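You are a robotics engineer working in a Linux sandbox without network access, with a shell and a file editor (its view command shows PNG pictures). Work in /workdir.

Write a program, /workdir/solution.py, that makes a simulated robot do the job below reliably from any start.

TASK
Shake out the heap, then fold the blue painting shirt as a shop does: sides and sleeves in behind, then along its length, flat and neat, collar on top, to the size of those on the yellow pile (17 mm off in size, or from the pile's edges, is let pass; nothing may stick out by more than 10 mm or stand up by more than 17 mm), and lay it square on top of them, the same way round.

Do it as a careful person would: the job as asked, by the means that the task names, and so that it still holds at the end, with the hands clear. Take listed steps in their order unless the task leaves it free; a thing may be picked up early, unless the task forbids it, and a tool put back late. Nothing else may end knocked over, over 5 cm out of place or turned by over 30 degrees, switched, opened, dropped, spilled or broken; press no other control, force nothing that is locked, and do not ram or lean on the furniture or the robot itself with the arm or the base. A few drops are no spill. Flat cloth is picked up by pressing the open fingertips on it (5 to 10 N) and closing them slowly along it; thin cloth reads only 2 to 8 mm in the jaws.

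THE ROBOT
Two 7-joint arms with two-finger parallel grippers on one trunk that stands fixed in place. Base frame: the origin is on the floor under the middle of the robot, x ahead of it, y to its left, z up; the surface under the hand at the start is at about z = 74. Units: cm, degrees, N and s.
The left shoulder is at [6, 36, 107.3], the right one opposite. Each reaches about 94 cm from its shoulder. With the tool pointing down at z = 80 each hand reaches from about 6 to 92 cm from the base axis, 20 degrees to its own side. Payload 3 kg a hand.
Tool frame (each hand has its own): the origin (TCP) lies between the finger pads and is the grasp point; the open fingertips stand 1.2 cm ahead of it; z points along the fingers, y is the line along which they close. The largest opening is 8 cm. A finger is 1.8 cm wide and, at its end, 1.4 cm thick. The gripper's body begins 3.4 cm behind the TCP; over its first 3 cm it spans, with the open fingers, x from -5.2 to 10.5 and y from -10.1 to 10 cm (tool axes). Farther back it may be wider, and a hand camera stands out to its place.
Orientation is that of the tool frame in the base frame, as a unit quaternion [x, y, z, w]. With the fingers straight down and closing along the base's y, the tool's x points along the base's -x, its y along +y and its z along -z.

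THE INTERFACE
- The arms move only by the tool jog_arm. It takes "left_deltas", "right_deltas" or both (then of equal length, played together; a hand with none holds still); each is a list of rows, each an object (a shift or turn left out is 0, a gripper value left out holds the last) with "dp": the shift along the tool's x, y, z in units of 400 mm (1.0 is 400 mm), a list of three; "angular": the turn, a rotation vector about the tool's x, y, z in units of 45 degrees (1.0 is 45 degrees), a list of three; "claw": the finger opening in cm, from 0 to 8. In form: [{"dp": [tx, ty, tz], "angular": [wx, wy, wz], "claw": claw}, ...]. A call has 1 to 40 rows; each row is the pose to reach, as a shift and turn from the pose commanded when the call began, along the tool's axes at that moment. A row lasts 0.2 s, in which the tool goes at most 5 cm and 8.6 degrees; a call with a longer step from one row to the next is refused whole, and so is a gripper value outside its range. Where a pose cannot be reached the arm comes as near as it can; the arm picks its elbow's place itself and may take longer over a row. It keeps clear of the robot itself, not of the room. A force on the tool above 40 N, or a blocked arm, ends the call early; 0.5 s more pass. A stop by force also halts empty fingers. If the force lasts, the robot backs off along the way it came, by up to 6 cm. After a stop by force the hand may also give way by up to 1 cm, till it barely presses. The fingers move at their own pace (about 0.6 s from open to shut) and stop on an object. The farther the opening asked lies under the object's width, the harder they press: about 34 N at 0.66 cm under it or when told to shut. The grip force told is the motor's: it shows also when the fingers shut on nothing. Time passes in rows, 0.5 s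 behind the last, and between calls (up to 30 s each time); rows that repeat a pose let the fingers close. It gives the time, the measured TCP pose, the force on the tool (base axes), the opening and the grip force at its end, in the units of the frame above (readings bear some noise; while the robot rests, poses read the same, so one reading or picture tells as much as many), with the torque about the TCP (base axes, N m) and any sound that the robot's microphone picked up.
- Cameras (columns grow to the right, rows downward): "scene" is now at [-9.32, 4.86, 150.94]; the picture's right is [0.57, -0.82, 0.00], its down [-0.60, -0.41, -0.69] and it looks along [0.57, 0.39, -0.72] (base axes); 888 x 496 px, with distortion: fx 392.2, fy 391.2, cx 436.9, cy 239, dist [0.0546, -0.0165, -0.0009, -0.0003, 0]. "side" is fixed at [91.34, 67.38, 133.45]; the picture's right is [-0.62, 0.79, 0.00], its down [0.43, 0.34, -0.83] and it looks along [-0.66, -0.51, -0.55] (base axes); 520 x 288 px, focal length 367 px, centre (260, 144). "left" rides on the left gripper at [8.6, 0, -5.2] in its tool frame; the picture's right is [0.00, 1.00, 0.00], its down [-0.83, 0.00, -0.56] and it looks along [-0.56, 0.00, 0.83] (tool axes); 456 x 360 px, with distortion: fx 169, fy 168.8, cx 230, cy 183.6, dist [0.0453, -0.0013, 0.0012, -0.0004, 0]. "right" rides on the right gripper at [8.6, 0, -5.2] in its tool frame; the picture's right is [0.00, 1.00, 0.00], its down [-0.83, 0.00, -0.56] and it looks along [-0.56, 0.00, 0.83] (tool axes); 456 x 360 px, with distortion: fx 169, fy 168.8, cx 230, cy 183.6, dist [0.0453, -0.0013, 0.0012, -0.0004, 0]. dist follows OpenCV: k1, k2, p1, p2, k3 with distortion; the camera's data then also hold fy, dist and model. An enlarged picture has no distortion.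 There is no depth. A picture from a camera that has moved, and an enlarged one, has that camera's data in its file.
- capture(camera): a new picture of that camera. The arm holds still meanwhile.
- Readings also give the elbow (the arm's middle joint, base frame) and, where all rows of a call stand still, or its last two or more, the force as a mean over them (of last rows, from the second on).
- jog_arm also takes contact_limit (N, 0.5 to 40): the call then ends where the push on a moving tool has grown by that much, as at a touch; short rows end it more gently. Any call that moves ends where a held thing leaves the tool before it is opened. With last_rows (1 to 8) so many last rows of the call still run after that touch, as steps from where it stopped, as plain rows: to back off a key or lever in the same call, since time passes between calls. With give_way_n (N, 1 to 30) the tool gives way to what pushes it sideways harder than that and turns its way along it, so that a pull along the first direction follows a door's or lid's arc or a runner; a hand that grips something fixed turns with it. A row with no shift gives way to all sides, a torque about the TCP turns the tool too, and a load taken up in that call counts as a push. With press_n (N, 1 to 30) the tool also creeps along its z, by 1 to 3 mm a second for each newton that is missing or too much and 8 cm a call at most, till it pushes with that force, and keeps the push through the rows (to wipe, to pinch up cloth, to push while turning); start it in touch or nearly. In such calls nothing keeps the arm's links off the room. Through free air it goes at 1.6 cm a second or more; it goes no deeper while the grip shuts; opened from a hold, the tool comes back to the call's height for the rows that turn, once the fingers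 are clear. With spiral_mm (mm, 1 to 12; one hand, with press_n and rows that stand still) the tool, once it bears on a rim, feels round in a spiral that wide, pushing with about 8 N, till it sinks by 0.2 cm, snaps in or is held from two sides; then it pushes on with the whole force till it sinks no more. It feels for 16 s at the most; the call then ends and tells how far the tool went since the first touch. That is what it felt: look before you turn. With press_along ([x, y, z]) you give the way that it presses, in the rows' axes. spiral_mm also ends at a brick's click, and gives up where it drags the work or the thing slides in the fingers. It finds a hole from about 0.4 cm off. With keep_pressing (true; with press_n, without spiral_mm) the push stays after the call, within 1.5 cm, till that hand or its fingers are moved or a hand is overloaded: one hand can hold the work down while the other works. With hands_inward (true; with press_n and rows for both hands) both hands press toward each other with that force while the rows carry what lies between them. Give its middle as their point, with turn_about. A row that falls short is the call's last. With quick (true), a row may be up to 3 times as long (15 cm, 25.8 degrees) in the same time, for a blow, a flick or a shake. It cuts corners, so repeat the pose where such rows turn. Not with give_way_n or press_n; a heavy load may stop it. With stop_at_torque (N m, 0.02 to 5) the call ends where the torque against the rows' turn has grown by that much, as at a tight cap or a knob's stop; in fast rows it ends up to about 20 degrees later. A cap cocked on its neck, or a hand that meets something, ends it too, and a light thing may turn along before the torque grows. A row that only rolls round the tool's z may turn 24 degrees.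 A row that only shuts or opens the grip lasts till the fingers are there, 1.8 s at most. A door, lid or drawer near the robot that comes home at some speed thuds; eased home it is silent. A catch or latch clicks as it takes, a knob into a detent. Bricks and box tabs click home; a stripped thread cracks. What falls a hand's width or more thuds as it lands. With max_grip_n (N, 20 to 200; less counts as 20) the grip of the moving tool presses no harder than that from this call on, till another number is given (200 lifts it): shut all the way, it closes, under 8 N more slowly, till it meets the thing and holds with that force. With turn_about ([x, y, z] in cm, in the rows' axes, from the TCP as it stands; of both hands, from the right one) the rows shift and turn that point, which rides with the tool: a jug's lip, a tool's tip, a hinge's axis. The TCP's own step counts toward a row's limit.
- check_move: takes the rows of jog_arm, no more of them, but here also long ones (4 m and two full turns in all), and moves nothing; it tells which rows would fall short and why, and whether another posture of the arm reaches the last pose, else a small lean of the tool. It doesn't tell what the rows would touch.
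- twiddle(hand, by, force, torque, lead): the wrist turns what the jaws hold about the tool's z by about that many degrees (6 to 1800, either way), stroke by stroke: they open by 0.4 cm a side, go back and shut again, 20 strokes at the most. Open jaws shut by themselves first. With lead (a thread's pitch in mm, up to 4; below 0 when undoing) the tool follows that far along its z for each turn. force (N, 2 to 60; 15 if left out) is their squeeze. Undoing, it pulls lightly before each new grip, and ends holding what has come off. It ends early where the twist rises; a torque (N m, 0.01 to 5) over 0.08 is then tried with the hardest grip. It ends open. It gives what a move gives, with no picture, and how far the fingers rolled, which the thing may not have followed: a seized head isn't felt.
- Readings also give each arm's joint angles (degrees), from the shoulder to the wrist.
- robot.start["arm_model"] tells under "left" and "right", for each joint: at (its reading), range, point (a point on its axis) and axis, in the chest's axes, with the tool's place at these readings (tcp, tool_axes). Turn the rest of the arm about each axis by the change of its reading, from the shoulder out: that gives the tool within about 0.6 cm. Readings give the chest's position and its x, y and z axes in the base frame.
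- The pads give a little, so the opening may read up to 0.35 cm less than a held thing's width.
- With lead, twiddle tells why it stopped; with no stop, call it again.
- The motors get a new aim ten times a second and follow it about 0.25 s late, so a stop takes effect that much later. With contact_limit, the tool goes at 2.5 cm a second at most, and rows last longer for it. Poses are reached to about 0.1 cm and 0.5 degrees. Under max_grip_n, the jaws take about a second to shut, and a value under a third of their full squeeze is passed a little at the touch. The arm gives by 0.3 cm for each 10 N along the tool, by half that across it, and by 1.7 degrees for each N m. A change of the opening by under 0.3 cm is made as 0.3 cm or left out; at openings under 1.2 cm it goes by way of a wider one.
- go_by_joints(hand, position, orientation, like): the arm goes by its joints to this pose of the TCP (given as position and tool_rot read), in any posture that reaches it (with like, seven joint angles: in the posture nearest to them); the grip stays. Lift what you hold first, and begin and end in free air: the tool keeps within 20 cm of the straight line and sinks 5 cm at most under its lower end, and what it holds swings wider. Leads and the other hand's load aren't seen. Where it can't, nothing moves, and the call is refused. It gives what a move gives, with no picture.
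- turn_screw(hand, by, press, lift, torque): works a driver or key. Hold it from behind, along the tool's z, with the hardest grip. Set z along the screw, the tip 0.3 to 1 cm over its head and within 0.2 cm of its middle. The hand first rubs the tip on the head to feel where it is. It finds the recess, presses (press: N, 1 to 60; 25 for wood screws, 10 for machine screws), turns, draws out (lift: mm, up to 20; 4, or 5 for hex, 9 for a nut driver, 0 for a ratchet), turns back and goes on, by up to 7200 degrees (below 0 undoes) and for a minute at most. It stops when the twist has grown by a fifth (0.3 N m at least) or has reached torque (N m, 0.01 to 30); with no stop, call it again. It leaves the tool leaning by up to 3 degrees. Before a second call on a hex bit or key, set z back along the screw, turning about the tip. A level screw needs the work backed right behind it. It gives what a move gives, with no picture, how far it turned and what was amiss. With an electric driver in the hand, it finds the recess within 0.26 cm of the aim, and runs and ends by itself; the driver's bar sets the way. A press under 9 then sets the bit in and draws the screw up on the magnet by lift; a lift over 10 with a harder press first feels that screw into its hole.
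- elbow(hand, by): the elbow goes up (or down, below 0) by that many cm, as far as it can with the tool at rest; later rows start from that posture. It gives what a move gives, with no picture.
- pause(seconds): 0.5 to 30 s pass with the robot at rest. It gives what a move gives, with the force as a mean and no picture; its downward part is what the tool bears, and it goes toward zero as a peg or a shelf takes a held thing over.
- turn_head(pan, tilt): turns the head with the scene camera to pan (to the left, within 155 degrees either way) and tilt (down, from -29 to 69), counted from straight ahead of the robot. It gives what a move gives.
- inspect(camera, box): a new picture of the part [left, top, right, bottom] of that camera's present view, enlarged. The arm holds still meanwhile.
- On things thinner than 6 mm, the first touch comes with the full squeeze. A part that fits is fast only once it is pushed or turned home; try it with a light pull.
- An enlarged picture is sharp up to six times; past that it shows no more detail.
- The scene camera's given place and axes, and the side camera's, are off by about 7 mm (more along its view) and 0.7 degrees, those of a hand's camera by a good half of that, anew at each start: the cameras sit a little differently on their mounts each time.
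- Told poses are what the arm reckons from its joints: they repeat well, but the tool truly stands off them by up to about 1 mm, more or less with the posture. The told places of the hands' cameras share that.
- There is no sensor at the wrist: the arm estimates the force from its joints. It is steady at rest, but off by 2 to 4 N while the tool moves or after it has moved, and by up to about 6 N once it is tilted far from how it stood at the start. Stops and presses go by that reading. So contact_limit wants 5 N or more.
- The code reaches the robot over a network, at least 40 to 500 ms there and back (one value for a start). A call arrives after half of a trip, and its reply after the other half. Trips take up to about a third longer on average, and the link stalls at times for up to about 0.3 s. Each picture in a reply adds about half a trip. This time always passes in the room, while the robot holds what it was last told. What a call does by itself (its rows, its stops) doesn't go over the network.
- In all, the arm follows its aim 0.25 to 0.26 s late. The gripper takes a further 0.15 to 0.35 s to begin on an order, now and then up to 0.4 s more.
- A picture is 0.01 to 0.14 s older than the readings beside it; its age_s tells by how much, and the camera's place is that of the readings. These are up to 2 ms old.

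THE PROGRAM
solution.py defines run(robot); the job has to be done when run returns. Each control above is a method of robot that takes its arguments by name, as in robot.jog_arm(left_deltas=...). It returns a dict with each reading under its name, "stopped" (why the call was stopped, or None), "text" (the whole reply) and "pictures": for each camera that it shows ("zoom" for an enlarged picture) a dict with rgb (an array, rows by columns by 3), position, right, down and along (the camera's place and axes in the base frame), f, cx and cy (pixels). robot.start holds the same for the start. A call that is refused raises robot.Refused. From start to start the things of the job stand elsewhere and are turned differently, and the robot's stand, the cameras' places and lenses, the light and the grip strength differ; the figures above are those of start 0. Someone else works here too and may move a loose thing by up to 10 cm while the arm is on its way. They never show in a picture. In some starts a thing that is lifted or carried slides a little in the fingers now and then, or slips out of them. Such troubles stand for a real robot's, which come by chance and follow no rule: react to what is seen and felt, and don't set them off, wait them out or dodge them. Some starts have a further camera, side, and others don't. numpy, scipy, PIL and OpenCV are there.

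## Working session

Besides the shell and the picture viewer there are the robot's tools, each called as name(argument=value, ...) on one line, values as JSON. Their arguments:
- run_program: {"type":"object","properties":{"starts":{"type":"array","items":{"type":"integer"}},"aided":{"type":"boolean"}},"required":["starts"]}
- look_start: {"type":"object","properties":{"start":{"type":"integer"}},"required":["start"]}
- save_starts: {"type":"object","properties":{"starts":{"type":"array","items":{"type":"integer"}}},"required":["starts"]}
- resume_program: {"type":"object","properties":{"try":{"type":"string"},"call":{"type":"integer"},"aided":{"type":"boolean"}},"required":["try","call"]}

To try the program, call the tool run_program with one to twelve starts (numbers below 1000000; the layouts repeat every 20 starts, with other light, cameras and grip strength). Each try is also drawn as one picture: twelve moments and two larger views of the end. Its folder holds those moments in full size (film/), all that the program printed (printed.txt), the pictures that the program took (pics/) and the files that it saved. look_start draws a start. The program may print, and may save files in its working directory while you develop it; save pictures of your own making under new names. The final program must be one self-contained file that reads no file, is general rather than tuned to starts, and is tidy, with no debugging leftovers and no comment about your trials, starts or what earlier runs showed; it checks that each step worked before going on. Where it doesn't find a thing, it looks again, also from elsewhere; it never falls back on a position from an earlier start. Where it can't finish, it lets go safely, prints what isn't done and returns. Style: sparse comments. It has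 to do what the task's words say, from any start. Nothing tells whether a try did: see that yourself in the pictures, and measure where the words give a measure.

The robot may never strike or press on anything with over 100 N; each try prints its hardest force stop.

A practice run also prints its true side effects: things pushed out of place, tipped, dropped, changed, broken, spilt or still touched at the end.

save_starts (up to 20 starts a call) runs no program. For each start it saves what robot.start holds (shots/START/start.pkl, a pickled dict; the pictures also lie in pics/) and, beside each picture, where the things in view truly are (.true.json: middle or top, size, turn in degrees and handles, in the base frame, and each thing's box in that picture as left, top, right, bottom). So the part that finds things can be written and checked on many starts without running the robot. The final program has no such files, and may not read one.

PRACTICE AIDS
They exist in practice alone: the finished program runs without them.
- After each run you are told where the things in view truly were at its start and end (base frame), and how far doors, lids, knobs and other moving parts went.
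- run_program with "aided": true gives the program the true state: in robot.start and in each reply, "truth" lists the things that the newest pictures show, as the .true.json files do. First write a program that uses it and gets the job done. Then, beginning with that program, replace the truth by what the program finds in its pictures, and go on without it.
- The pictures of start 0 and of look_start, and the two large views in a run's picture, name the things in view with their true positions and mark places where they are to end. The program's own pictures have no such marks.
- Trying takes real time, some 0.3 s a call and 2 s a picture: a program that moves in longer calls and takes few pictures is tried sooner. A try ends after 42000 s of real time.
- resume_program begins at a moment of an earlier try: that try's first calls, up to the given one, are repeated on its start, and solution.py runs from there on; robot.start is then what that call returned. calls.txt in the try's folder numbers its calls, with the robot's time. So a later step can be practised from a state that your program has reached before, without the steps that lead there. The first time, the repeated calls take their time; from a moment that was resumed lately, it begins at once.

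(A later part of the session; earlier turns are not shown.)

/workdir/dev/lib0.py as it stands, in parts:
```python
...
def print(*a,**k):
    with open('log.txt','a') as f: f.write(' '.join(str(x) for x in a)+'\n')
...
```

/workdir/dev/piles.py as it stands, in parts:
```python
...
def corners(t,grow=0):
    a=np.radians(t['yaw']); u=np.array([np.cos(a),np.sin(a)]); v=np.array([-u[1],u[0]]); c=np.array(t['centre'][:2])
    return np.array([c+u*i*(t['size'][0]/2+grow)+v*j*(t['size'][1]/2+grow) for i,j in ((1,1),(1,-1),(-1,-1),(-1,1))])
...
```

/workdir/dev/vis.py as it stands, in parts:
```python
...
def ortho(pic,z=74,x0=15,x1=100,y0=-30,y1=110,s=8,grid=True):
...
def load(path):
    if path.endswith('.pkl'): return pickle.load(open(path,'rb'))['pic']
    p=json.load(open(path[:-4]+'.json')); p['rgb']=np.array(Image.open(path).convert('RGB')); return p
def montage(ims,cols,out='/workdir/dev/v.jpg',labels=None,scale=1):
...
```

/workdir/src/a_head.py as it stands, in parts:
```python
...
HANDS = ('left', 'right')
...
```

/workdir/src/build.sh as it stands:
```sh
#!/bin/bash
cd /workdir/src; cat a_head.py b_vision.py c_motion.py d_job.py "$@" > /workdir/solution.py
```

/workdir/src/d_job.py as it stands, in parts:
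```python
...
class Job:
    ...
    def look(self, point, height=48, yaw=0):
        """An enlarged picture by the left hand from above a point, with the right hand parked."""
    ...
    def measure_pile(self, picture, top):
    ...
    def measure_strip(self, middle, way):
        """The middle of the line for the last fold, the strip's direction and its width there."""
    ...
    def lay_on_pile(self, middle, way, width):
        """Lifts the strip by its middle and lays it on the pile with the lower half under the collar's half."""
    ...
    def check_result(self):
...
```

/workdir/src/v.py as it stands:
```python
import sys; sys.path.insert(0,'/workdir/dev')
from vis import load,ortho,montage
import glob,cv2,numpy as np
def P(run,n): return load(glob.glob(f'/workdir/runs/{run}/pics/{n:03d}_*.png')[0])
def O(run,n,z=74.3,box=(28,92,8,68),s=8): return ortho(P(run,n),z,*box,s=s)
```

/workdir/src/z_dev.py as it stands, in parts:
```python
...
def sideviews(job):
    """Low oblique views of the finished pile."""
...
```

resume_program(try="007_start9", call=62, aided=true)

```text
start 9: the program ran to its end; ended at 150 s after 23 calls; force stops 0; side effects: none; picture: runs/016_start9/film.png
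truly, at the start (base frame, cm): blue painting shirt middle [56.6, 37.8, 77.0], its own corners (two of the hem, then the upper outer ends) [[63.7, 38.6, 74.2], [58.2, 37.9, 74.1], [53.0, 47.9, 74.1], [62.6, 30.2, 74.1]], the middle of its top edge [48.0, 40.4, 74.4], 20% lying open; folded yellow painting shirt middle [68.7, 7.2, 77.1], turned -106.0 degrees
truly, at the end (base frame, cm): blue painting shirt middle [61.2, 31.3, 74.7], its own corners (two of the hem, then the upper outer ends) [[41.0, 16.5, 74.2], [38.5, 42.4, 75.2], [69.4, 49.7, 74.3], [71.7, 30.7, 74.6]], the middle of its top edge [80.6, 28.3, 74.5], 75% lying open; teal paint pan middle [60.5, -19.5, 74.7], turned -86.0 degrees; pink paint pan middle [60.5, -24.7, 74.7], turned -93.0 degrees; brown paint pan middle [67.0, -19.5, 74.7], turned -92.0 degrees; yellow paint pan middle [67.0, -24.7, 74.7], turned -90.0 degrees; orange paint pan middle [54.0, -19.5, 74.7], turned -89.0 degrees; beige paint pan middle [54.0, -24.7, 74.7], turned -87.0 degrees; grey paint pan middle [60.5, -29.9, 74.7], turned -91.0 degrees; black paint pan middle [67.0, -29.9, 74.7], turned -88.0 degrees; purple paint pan middle [73.5, -19.5, 74.7], turned -89.0 degrees; green paint pan middle [73.5, -24.7, 74.7], turned -87.0 degrees; blue paint pan middle [54.0, -29.9, 74.7], turned -94.0 degrees; red paint pan middle [73.5, -29.9, 74.7], turned -94.0 degrees; folded yellow painting shirt middle [69.1, 7.0, 77.1], turned -106.0 degrees; walnut palette block middle [66.5, -47.5, 75.9], turned -90.0 degrees; keeper bar middle [54.0, -47.5, 75.3], turned -90.0 degrees
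2],[40.0,54.4,75.0],[69.5,51.2,74.1],[67.9,28.9,76.1]] neck=[80.3,37.6,74.7] top_z=77.7
#9 t=127.9 r=44 survey/look | l [70.5,9.3,102.4] w8.00 F[-1,0,1] q[20,-6,97] | r [62.0,-19.9,100.0] w8.00 F[-1,0,1] q[24,-5,54] 
  #10 inspect left survey/look
     truth corners=[[37.8,25.0,74.4],[76.7,24.1,75.5],[77.6,53.0,74.6],[39.8,55.4,74.6]] own_corners=[[38.1,25.9,75.2],[40.0,54.4,75.0],[69.5,51.2,74.1],[67.9,28.9,76.1]] neck=[80.3,37.6,74.7] top_z=77.7
front 34.599999999999966 err [-0.05798844  0.01273205] pile [68.91040554  7.0453824 ] -16.332031 22.7884502089979 19.033381254936756 77.3
#11 t=130.9 r=51 see_shirt/look | l [66.4,38.0,114.3] w8.00 F[0,-1,1] q[14,-5,102] | r [62.0,-20.0,100.0] w8.00 F[-2,0,0] q[24,-6,54] 
  #12 inspect left see_shirt/look
     truth corners=[[37.8,25.0,74.4],[76.7,24.1,75.5],[77.6,53.0,74.6],[39.8,55.4,74.6]] own_corners=[[38.1,25.9,75.2],[40.0,54.4,75.0],[69.5,51.2,74.1],[67.9,28.9,76.1]] neck=[80.3,37.6,74.7] top_z=77.7
collar [81.56825356 37.95142549] -4.2789032644498235 6.221861683699888
#14 t=136.6 r=80 fold_sides/fold_behind/descend | l [77.7,29.2,76.2] w3.46 F[-1,0,0] q[12,-14,46] | r [38.8,32.9,76.4] w3.79 F[-1,0,0] q[30,-36,40] 
  #15 snap right
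#16 t=138.9 r=114 fold_sides/fold_behind/pinch | l [77.9,29.4,75.5] w0.40 F[-1,2,8] q[12,-14,45] | r [40.4,33.1,75.6] w0.36 F[-4,0,9] q[29,-35,41] 
  #17 snap left
  #18 snap right
#19 t=144.3 r=195 fold_sides/fold_behind | l [78.1,21.2,76.0] w0.39 F[-3,2,0] q[12,-13,48] | r [40.2,20.9,76.2] w0.33 F[-1,0,1] q[31,-37,28] 
  #20 snap right
#21 t=146.4 r=226 fold_sides/fold_behind/release | l [78.1,19.2,83.9] w3.49 F[-1,1,0] q[12,-12,54] | r [38.2,20.9,84.2] w3.52 F[-1,0,0] q[37,-32,33] 
#22 t=150.1 r=234 fold_sides/see_shirt/look | l [66.3,31.9,114.2] w8.00 F[-1,1,0] q[13,-3,101] | r [61.9,-20.0,100.1] w8.00 F[-1,-1,0] q[34,-8,54] 
  #23 inspect left fold_sides/see_shirt/look
     truth corners=[[38.1,43.2,74.5],[41.2,15.5,75.0],[79.7,20.1,75.4],[74.8,47.6,74.5]] own_corners=[[41.0,16.5,74.2],[38.5,42.4,75.2],[69.4,49.7,74.3],[71.7,30.7,74.6]] neck=[80.6,28.3,74.5] top_z=77.0
Traceback (most recent call last):
  File "solution.py", line 947, in run
    stage(Logged(robot))
    ~~~~~^^^^^^^^^^^^^^^
  File "solution.py", line 980, in stage
    middle, way = job.fold_sides(shirt, collar)
                  ~~~~~~~~~~~~~~^^^^^^^^^^^^^^^
  File "solution.py", line 772, in fold_sides
    raise Setback('the first side is not folded in')
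<run_path>.Setback: the first side is not folded in
```

```bash
cd /workdir/src; ls ../runs/016_start9/pics | grep png | xargs; python3 -c "
from v import *
import os
r='016_start9'
ns=sorted(int(f[:3]) for f in os.listdir('/workdir/runs/'+r+'/pics') if f.endswith('png'))
montage([O(r,ns[-1]),P(r,ns[-3])['rgb'],P(r,ns[-2])['rgb']],3)"
```

```text
083_zoom.png 088_zoom.png 092_zoom.png 093_left.png 095_zoom.png 098_zoom.png 101_right.png 104_left.png 105_right.png 107_right.png 111_zoom.png
```

View /workdir/dev/v.jpg

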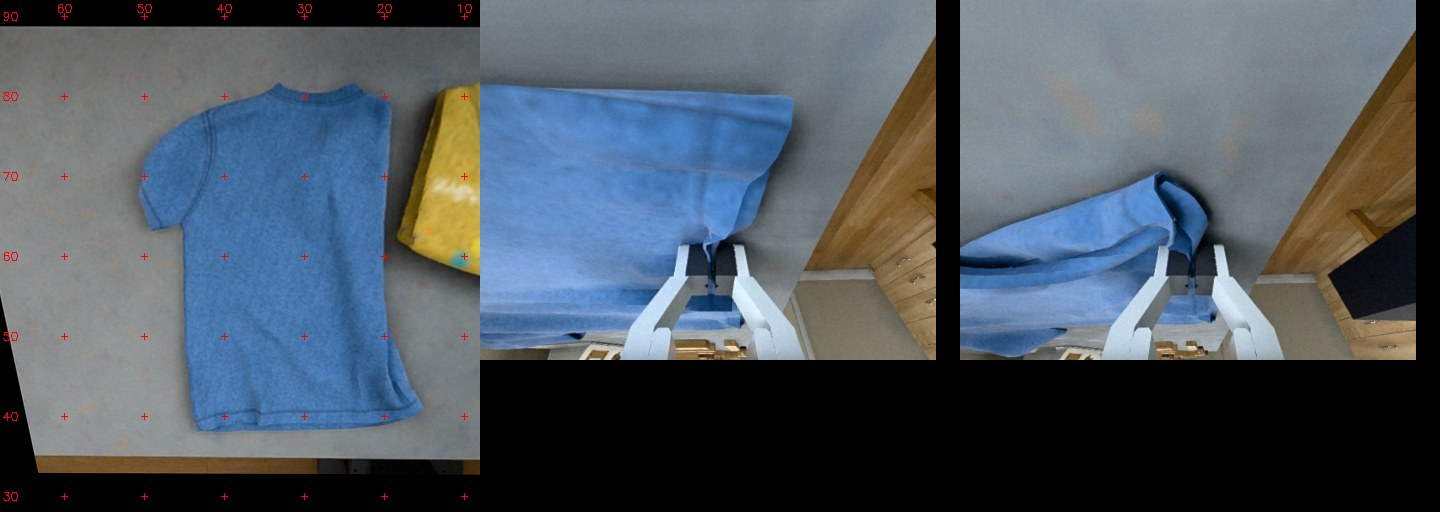

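```bash
cd /workdir/runs; for r in 008 009 010 011 012 013; do echo == $r; grep -h "shut\|truth [ABM] " ${r}_start9/log.txt | cut -c1-170; done; grep -n "def pinch" -A22 ../dev/lib3.py ../dev/lib2.py | head -70; ls 009_start9/*.pkl 011_start9/*.pkl | xargs -n1 basename | xargs
```

```text
== 008
== 009
[A shut] t=123.2 real=157 stop=None l:[76.6 28.7 75.5] F[-0.8, 2.1, 6.1] w0.55 r:[39.6 30.7 75.5] F[-0.6, -0.9, 7.2] w0.29
   truth A [[39.3, 24.9, 74.2], [36.3, 46.2, 75.6], [66.5, 50.3, 74.1], [71.2, 37.2, 75.0]] [80.4, 38.0, 74.5] 76.7 0.74
== 010
[B shut] t=147.4 real=65 stop=None l:[74.9 46.9 75.9] F[0.1, 0.0, 2.1] w3.51 r:[38.3 41.2 75.8] F[-2.1, -0.2, 0.9] w3.55
== 011
[B shut] t=149.3 real=77 stop=None l:[75.  46.9 75.5] F[-0.3, 0.2, 6.7] w0.38 r:[38.5 41.5 75.8] F[-0.8, -1.2, 7.1] w0.18
   truth B [[39.6, 25.1, 74.2], [38.9, 39.0, 74.2], [71.5, 36.0, 75.3], [70.8, 37.9, 74.1]] [80.3, 39.3, 74.4] 76.9 0.59
== 012
[mid shut] t=170.8 real=87 stop=None l:[57.9 43.8 75.6] F[-2.7, 1.1, 4.8] w0.0 r:[60.  28.7 75.9] F[-1.2, -2.2, 6.3] w0.0
== 013
   truth B [[45.4, 27.1, 74.2], [42.5, 38.5, 74.1], [68.8, 35.3, 75.4], [68.9, 36.9, 74.1]] [77.5, 37.6, 74.3] 77.8 0.52
../dev/lib2.py:5:def pinch2(b,grips,w=5,force=7,ztop=TZ+.35,tag='pinch',over=8,gap=.6):
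../dev/lib2.py-6-    way={}
../dev/lib2.py-7-    for h,(xy,r) in grips.items():
../dev/lib2.py-8-        p=np.r_[xy-r.apply([0,0,.9])[:2],ztop+tipdrop(r,w)]
../dev/lib2.py-9-        way[h]=[(p+[0,0,over],r,w),(p+[0,0,gap],r,w)]
../dev/lib2.py-10-    b.go(**way,tag=tag+' down')
../dev/lib2.py-11-    along=r.inv().apply([0,0,-1]).tolist()
../dev/lib2.py-12-    b.play({h:[(b.pos(h),b.rot(h),None)]*4+[(b.pos(h),b.rot(h),0)] for h in grips},tag+' shut',press_n=force,press_along=along)
../dev/lib2.py-13-def look(b,xy,tag,yaw=0,h=44,box=(90,10,370,231)):
../dev/lib2.py-14-    r=ori(yaw,19,180+yaw)
../dev/lib2.py-15-    p=np.r_[xy,TZ+h]-r.apply([8.6,0,-5.2])
../dev/lib2.py-16-    q=b.pos('left')
../dev/lib2.py-17-    b.go(left=[(np.r_[q[:2],max(q[2],84)],None,None),(p,r,8)],tag='look')
../dev/lib2.py-18-    return b.snap('left',tag,list(box))
../dev/lib2.py-19-def tug(b,src,dst,yaw,tag,w=4,height=2):
../dev/lib2.py-20-    r=ori(yaw); pinch2(b,{'left':(src,r)},w,tag=tag,over=6)
../dev/lib2.py-21-    p0=b.pos('left'); d=np.r_[dst-src,0]; n=max(3,int(np.linalg.norm(d)/2))
../dev/lib2.py-22-    path=[(p0+d*t+[0,0,height*np.sin(np.pi*t)+.4*t],r,None) for t in np.arange(1,n+1)/n]
../dev/lib2.py-23-    p=path[-1][0]
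../dev/lib2.py-24-    b.play({'left':path+[(p,r,w),(p+[0,0,3],r,None),(p+[0,0,7],r,None)]},tag+' pull')
../dev/lib2.py-25-def fold(b,src,dst,yaw,height,tag,w=5,endtilt=0,low=.6,opn=5,sweep=3):
../dev/lib2.py-26-    r=ori(yaw); pinch2(b,{'left':(src,r)},w,tag=tag,over=6)
../dev/lib2.py-27-    b.snap('left',tag+'_g')
A.pkl A_gl.pkl A_gr.pkl A_hl.pkl A_hr.pkl A_ol.pkl A_or.pkl A_ul.pkl A_up.pkl B.pkl B_gl.pkl B_gr.pkl B_hl.pkl B_hr.pkl B_ol.pkl B_or.pkl B_ul.pkl B_up.pkl
```

```bash
cd /workdir/src; python3 -c "
from v import *
R='/workdir/runs/014_start9/'
ims=[load(R+n+'.pkl')['rgb'] for n in ('M_up','M_ul','M_ur','M_hl','M_hr','M_s','M')]
ims=[cv2.resize(i,(int(i.shape[1]*400/i.shape[0]),400)) for i in ims]
ims.append(ortho(load('/workdir/runs/011_start9/B.pkl'),74.3,30,86,15,55,7))
montage(ims,3)"
```

```text
(no output)
```

View /workdir/dev/v.jpg

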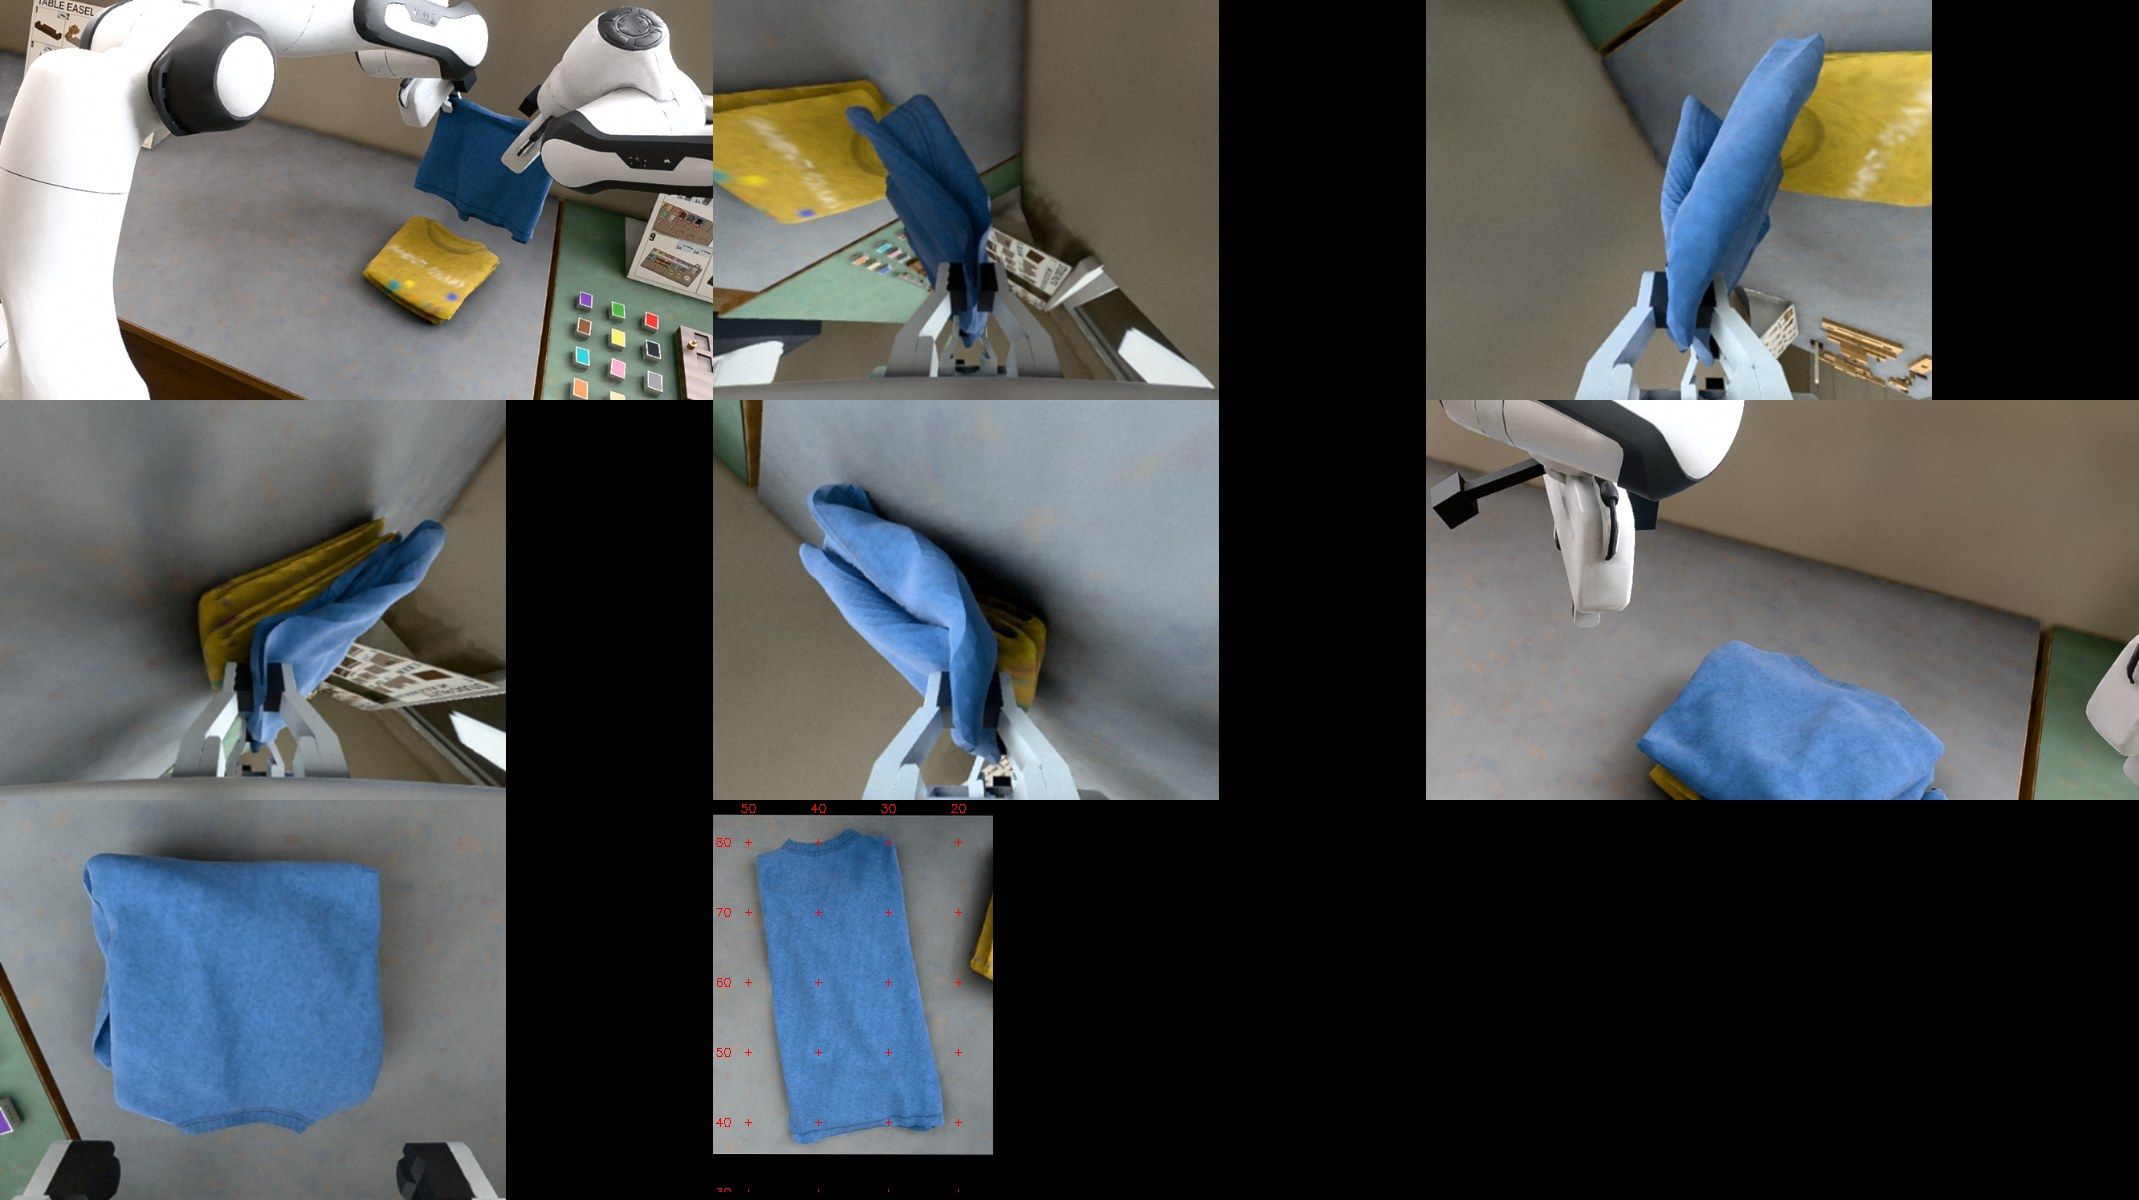

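```bash
cd /workdir/src; tail -5 ../runs/015_start9/calls.txt; cat > y_place.py <<'E'

SNAP = {'lay_on_pile/pinch': HANDS, 'lay_on_pile': ['scene', 'left', 'right']}


def stage(robot):
    job = Job(robot)
    job.front, job.camera_error = 34.6, np.array([-0.07, 0.07])
    job.measure_pile(job.look(np.array([69., 7]), 36), 77.8)
    p = job.pile
    print('pile', p.centre, p.facing, p.length, p.width, p.top)
    strip = job.measure_strip(np.array([60., 30]), 0)
    print('strip', strip)
    job.lay_on_pile(*strip)
    print(job.check_result())
    sideviews(job)
E
./build.sh z_dev.py y_place.py
```

```text
94 166.2 s jog_arm
95 170.1 s jog_arm
96 170.2 s inspect
97 172.3 s jog_arm
98 172.4 s inspect
```

resume_program(try="015_start9", call=98, aided=true)

```text
start 9: the program ran to its end; ended at 217 s after 29 calls; force stops 0; side effects: none; picture: runs/017_start9/film.png
truly, at the start (base frame, cm): blue painting shirt middle [56.6, 37.8, 77.0], its own corners (two of the hem, then the upper outer ends) [[63.7, 38.6, 74.2], [58.2, 37.9, 74.1], [53.0, 47.9, 74.1], [62.6, 30.2, 74.1]], the middle of its top edge [48.0, 40.4, 74.4], 20% lying open; folded yellow painting shirt middle [68.7, 7.2, 77.1], turned -106.0 degrees
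truly, at the end (base frame, cm): blue painting shirt middle [68.7, 7.3, 79.5], its own corners (two of the hem, then the upper outer ends) [[73.5, -2.3, 79.1], [79.3, 12.4, 78.8], [75.0, 7.0, 78.5], [73.9, 5.1, 78.6]], the middle of its top edge [79.8, 4.1, 78.4], 32% lying open; folded yellow painting shirt middle [69.1, 7.0, 77.1], turned -106.0 degrees; folded yellow painting shirt middle [69.9, 7.1, 75.0], turned -109.0 degrees; teal paint pan middle [60.5, -19.5, 74.7], turned -86.0 degrees; pink paint pan middle [60.5, -24.7, 74.7], turned -93.0 degrees; brown paint pan middle [67.0, -19.5, 74.7], turned -92.0 degrees; yellow paint pan middle [67.0, -24.7, 74.7], turned -90.0 degrees; orange paint pan middle [54.0, -19.5, 74.7], turned -89.0 degrees; beige paint pan middle [54.0, -24.7, 74.7], turned -87.0 degrees; grey paint pan middle [60.5, -29.9, 74.7], turned -91.0 degrees; black paint pan middle [67.0, -29.9, 74.7], turned -88.0 degrees; purple paint pan middle [73.5, -19.5, 74.7], turned -89.0 degrees; green paint pan middle [73.5, -24.7, 74.7], turned -87.0 degrees; blue paint pan middle [54.0, -29.9, 74.7], turned -94.0 degrees; red paint pan middle [73.5, -29.9, 74.7], turned -94.0 degrees; walnut palette block middle [66.5, -47.5, 75.9], turned -90.0 degrees
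021244 77.8
#3 t=178.3 r=450 measure_strip/see_shirt/look | l [66.5,30.0,114.3] w7.98 F[-2,0,0] q[13,-3,102] | r [62.0,-20.1,100.0] w7.96 F[-1,0,0] q[31,-8,53] 
  #4 inspect left measure_strip/see_shirt/look
     truth corners=[[40.3,41.2,75.4],[39.9,20.1,74.9],[78.3,21.2,75.2],[79.2,39.4,74.7]] own_corners=[[38.8,21.8,74.2],[39.7,37.1,74.1],[72.4,28.9,74.1],[70.0,30.0,74.7]] neck=[80.3,30.1,74.4] top_z=77.2
strip (array([58.12019442, 29.76664084]), np.float32(-0.3021698), np.float64(18.900000360331365))
#6 t=183.5 r=469 lay_on_pile/descend | l [58.3,37.8,76.2] w7.18 F[-1,1,0] q[17,27,27] | r [58.1,22.1,76.4] w7.15 F[-1,0,2] q[34,-34,48] 
#7 t=192.3 r=687 lay_on_pile/pinch | l [58.4,37.5,75.8] w0.66 F[-1,2,10] q[17,27,26] | r [58.2,22.3,75.7] w0.65 F[0,0,10] q[34,-34,48] 
  #8 snap left
  #9 snap right
#10 t=196.5 r=789 lay_on_pile | l [81.4,11.7,104.4] w0.63 F[-2,0,1] q[22,4,39] | r [77.1,-3.2,104.3] w0.61 F[-2,1,1] q[30,-35,36] 
  #11 snap scene
  #12 snap left
  #13 snap right
#14 t=200.3 r=907 lay_on_pile | l [62.2,17.2,80.9] w0.63 F[-2,0,0] q[38,4,-22] | r [57.9,2.2,81.1] w0.61 F[-1,0,1] q[-1,-98,16] 
  #15 snap scene
  #16 snap left
  #17 snap right
#18 t=202.2 r=958 lay_on_pile | l [58.4,18.3,89.9] w3.03 F[-2,1,1] q[52,0,-16] | r [54.1,3.3,90.1] w3.01 F[-2,0,0] q[2,-82,19] 
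  #19 snap scene
  #20 snap left
  #21 snap right
#22 t=207.6 r=972 check_result/look | l [70.2,9.2,102.3] w8.00 F[-3,0,0] q[25,-10,97] | r [62.0,-19.9,100.1] w8.00 F[-1,0,0] q[13,-3,53] 
  #23 inspect left check_result/look
     truth corners=[[56.3,1.4,80.2],[75.0,-5.7,79.1],[81.0,15.8,77.8],[61.4,18.6,80.2]] own_corners=[[73.5,-2.3,79.1],[79.3,12.4,78.8],[75.0,7.0,78.5],[73.9,5.1,78.6]] neck=[79.8,4.1,78.4] top_z=81.9
the edges lie [0.7 2.1 0.2 2.6] cm off those of the pile
#25 t=212.8 r=983 sideviews | l [73.9,24.5,89.2] w8.00 F[-2,1,1] q[52,-8,61] | r [62.0,-19.9,100.1] w8.00 F[0,-1,1] q[13,-3,53] 
  #26 inspect left sideviews
     truth corners=[[56.3,1.4,80.2],[75.0,-5.7,79.1],[81.0,15.8,77.8],[61.4,18.6,80.2]] own_corners=[[73.5,-2.3,79.1],[79.3,12.4,78.8],[75.0,7.0,78.5],[73.9,5.1,78.6]] neck=[79.8,4.1,78.4] top_z=81.9
#28 t=217.0 r=993 sideviews | l [51.7,12.2,89.3] w8.00 F[1,1,1] q[-1,35,-21] | r [62.0,-19.9,100.1] w8.00 F[0,-1,0] q[13,-3,53] 
  #29 inspect left sideviews
     truth corners=[[56.3,1.4,80.2],[75.0,-5.7,79.1],[81.0,15.8,77.8],[61.4,18.6,80.2]] own_corners=[[73.5,-2.3,79.1],[79.3,12.4,78.8],[75.0,7.0,78.5],[73.9,5.1,78.6]] neck=[79.8,4.1,78.4] top_z=81.9
```

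```bash
cd /workdir/src; head -3 ../runs/017_start9/printed.txt | cut -c1-200; grep pile ../runs/017_start9/printed.txt | head -2; python3 -c "
from v import *
import os
r='017_start9'
ns=sorted(int(f[:3]) for f in os.listdir('/workdir/runs/'+r+'/pics') if f.endswith('png'))
print(ns)
ims=[P(r,n)['rgb'] for n in ns[4:]]
ims[0]=ims[0][60:330,520:862]; ims[3]=ims[3][150:420,420:762]; ims[6]=ims[6][150:420,420:762]
ims=[cv2.resize(i,(456,360)) for i in ims]
montage(ims,3)"
```

```text
#1 t=175.2 r=443 look | l [70.4,9.2,102.2] w7.98 F[-1,0,1] q[16,-4,98] | r [61.9,-20.0,100.0] w7.96 F[0,0,0] q[32,-8,54] 
  #2 inspect left look
     truth corners=[[40.3,41.2,75.4],[39.9,20.1,74.9],[78.3,21.2,75.2],[79.2,39.4,74.7]] own_corners=[[38.8,21.8,74.2],[39.7,37.1,74.1],[72.4,28.9,74.1],[70.0,30.0,74.7]] neck=[80.3,30.1,74.4] top_z=7
pile [68.96748136  7.18081436] -16.020874 22.50108070425823 18.766145690021244 77.8
#6 t=183.5 r=469 lay_on_pile/descend | l [58.3,37.8,76.2] w7.18 F[-1,1,0] q[17,27,27] | r [58.1,22.1,76.4] w7.15 F[-1,0,2] q[34,-34,48] 
[127, 130, 132, 137, 138, 140, 141, 142, 144, 145, 146, 148, 149, 150, 152, 155, 159]Traceback (most recent call last):
  File "<string>", line 9, in <module>
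    ims=[cv2.resize(i,(456,360)) for i in ims]
         ~~~~~~~~~~^^^^^^^^^^^^^
cv2.error: OpenCV(4.12.0) /io/opencv/modules/imgproc/src/resize.cpp:4208: error: (-215:Assertion failed) !ssize.empty() in function 'resize'
```

View /workdir/dev/v.jpg

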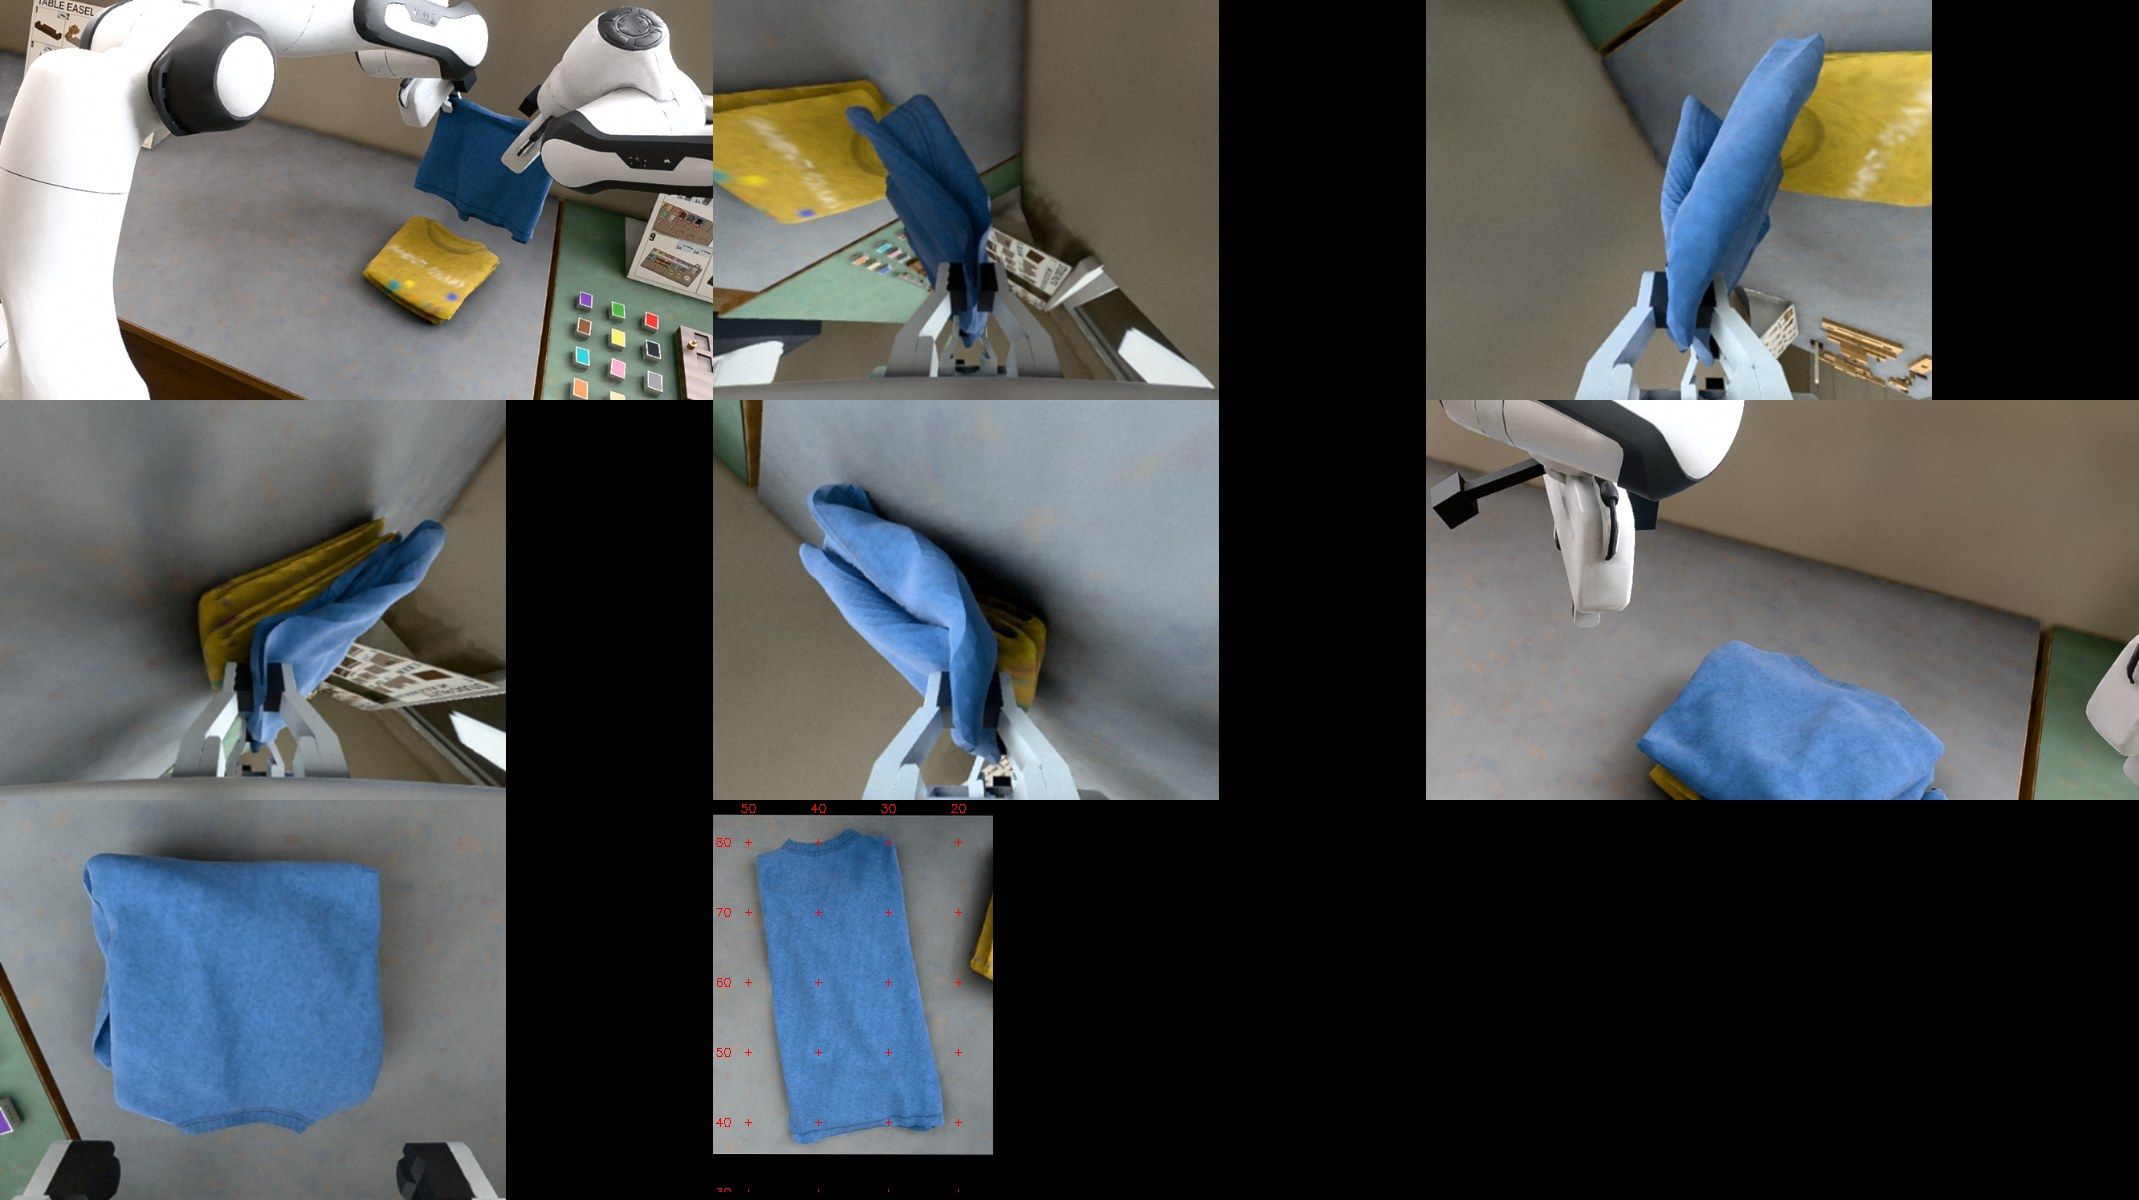

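```bash
cd /workdir/src; python3 -c "
from v import *
r='017_start9'
ims=[P(r,n)['rgb'] for n in (140,141,142,144,145,146,152,155,159)]
ims[0]=ims[0][60:330,480:822]; ims[3]=ims[3][150:420,420:762]
ims=[cv2.resize(i,(456,360)) for i in ims]
montage(ims,3)"
```

```text
(no output)
```

View /workdir/dev/v.jpg

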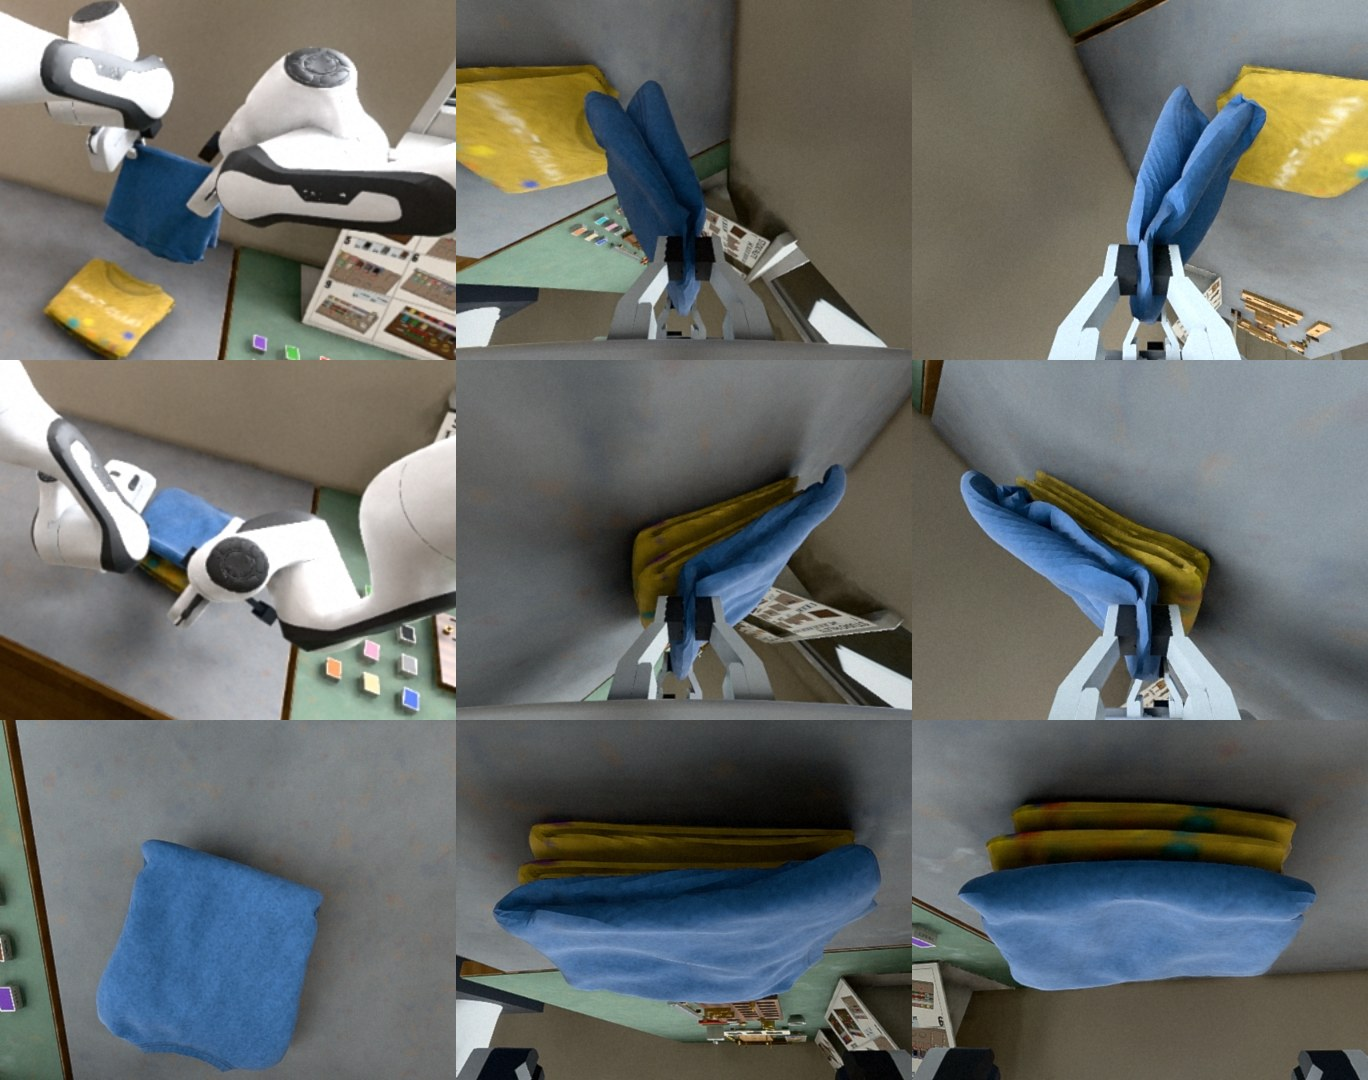

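```bash
cd /workdir/src; python3 -c "
from v import *
from piles import P as PL, corners
box=(52,86,-10,24); s=18
def mark(im):
    C=corners(PL[9]); cv2.polylines(im,[np.c_[(box[3]-C[:,1])*s,(box[1]-C[:,0])*s].astype(np.int32)],True,(255,0,255)); return im
r='017_start9'
ims=[mark(O(r,130,77.3,box,s)),mark(O(r,152,79,box,s)),mark(ortho(load('/workdir/runs/014_start9/M.pkl'),79,*box,s=s))]
ims+=[cv2.resize(P(r,140)['rgb'][150:280,560:680],None,fx=4.6,fy=4.6,interpolation=cv2.INTER_CUBIC), cv2.resize(P(r,141)['rgb'][60:260,110:310],None,fx=3,fy=3,interpolation=cv2.INTER_CUBIC), cv2.resize(P(r,142)['rgb'][60:260,180:380],None,fx=3,fy=3,interpolation=cv2.INTER_CUBIC)]
montage(ims,3)"
```

```text
(no output)
```

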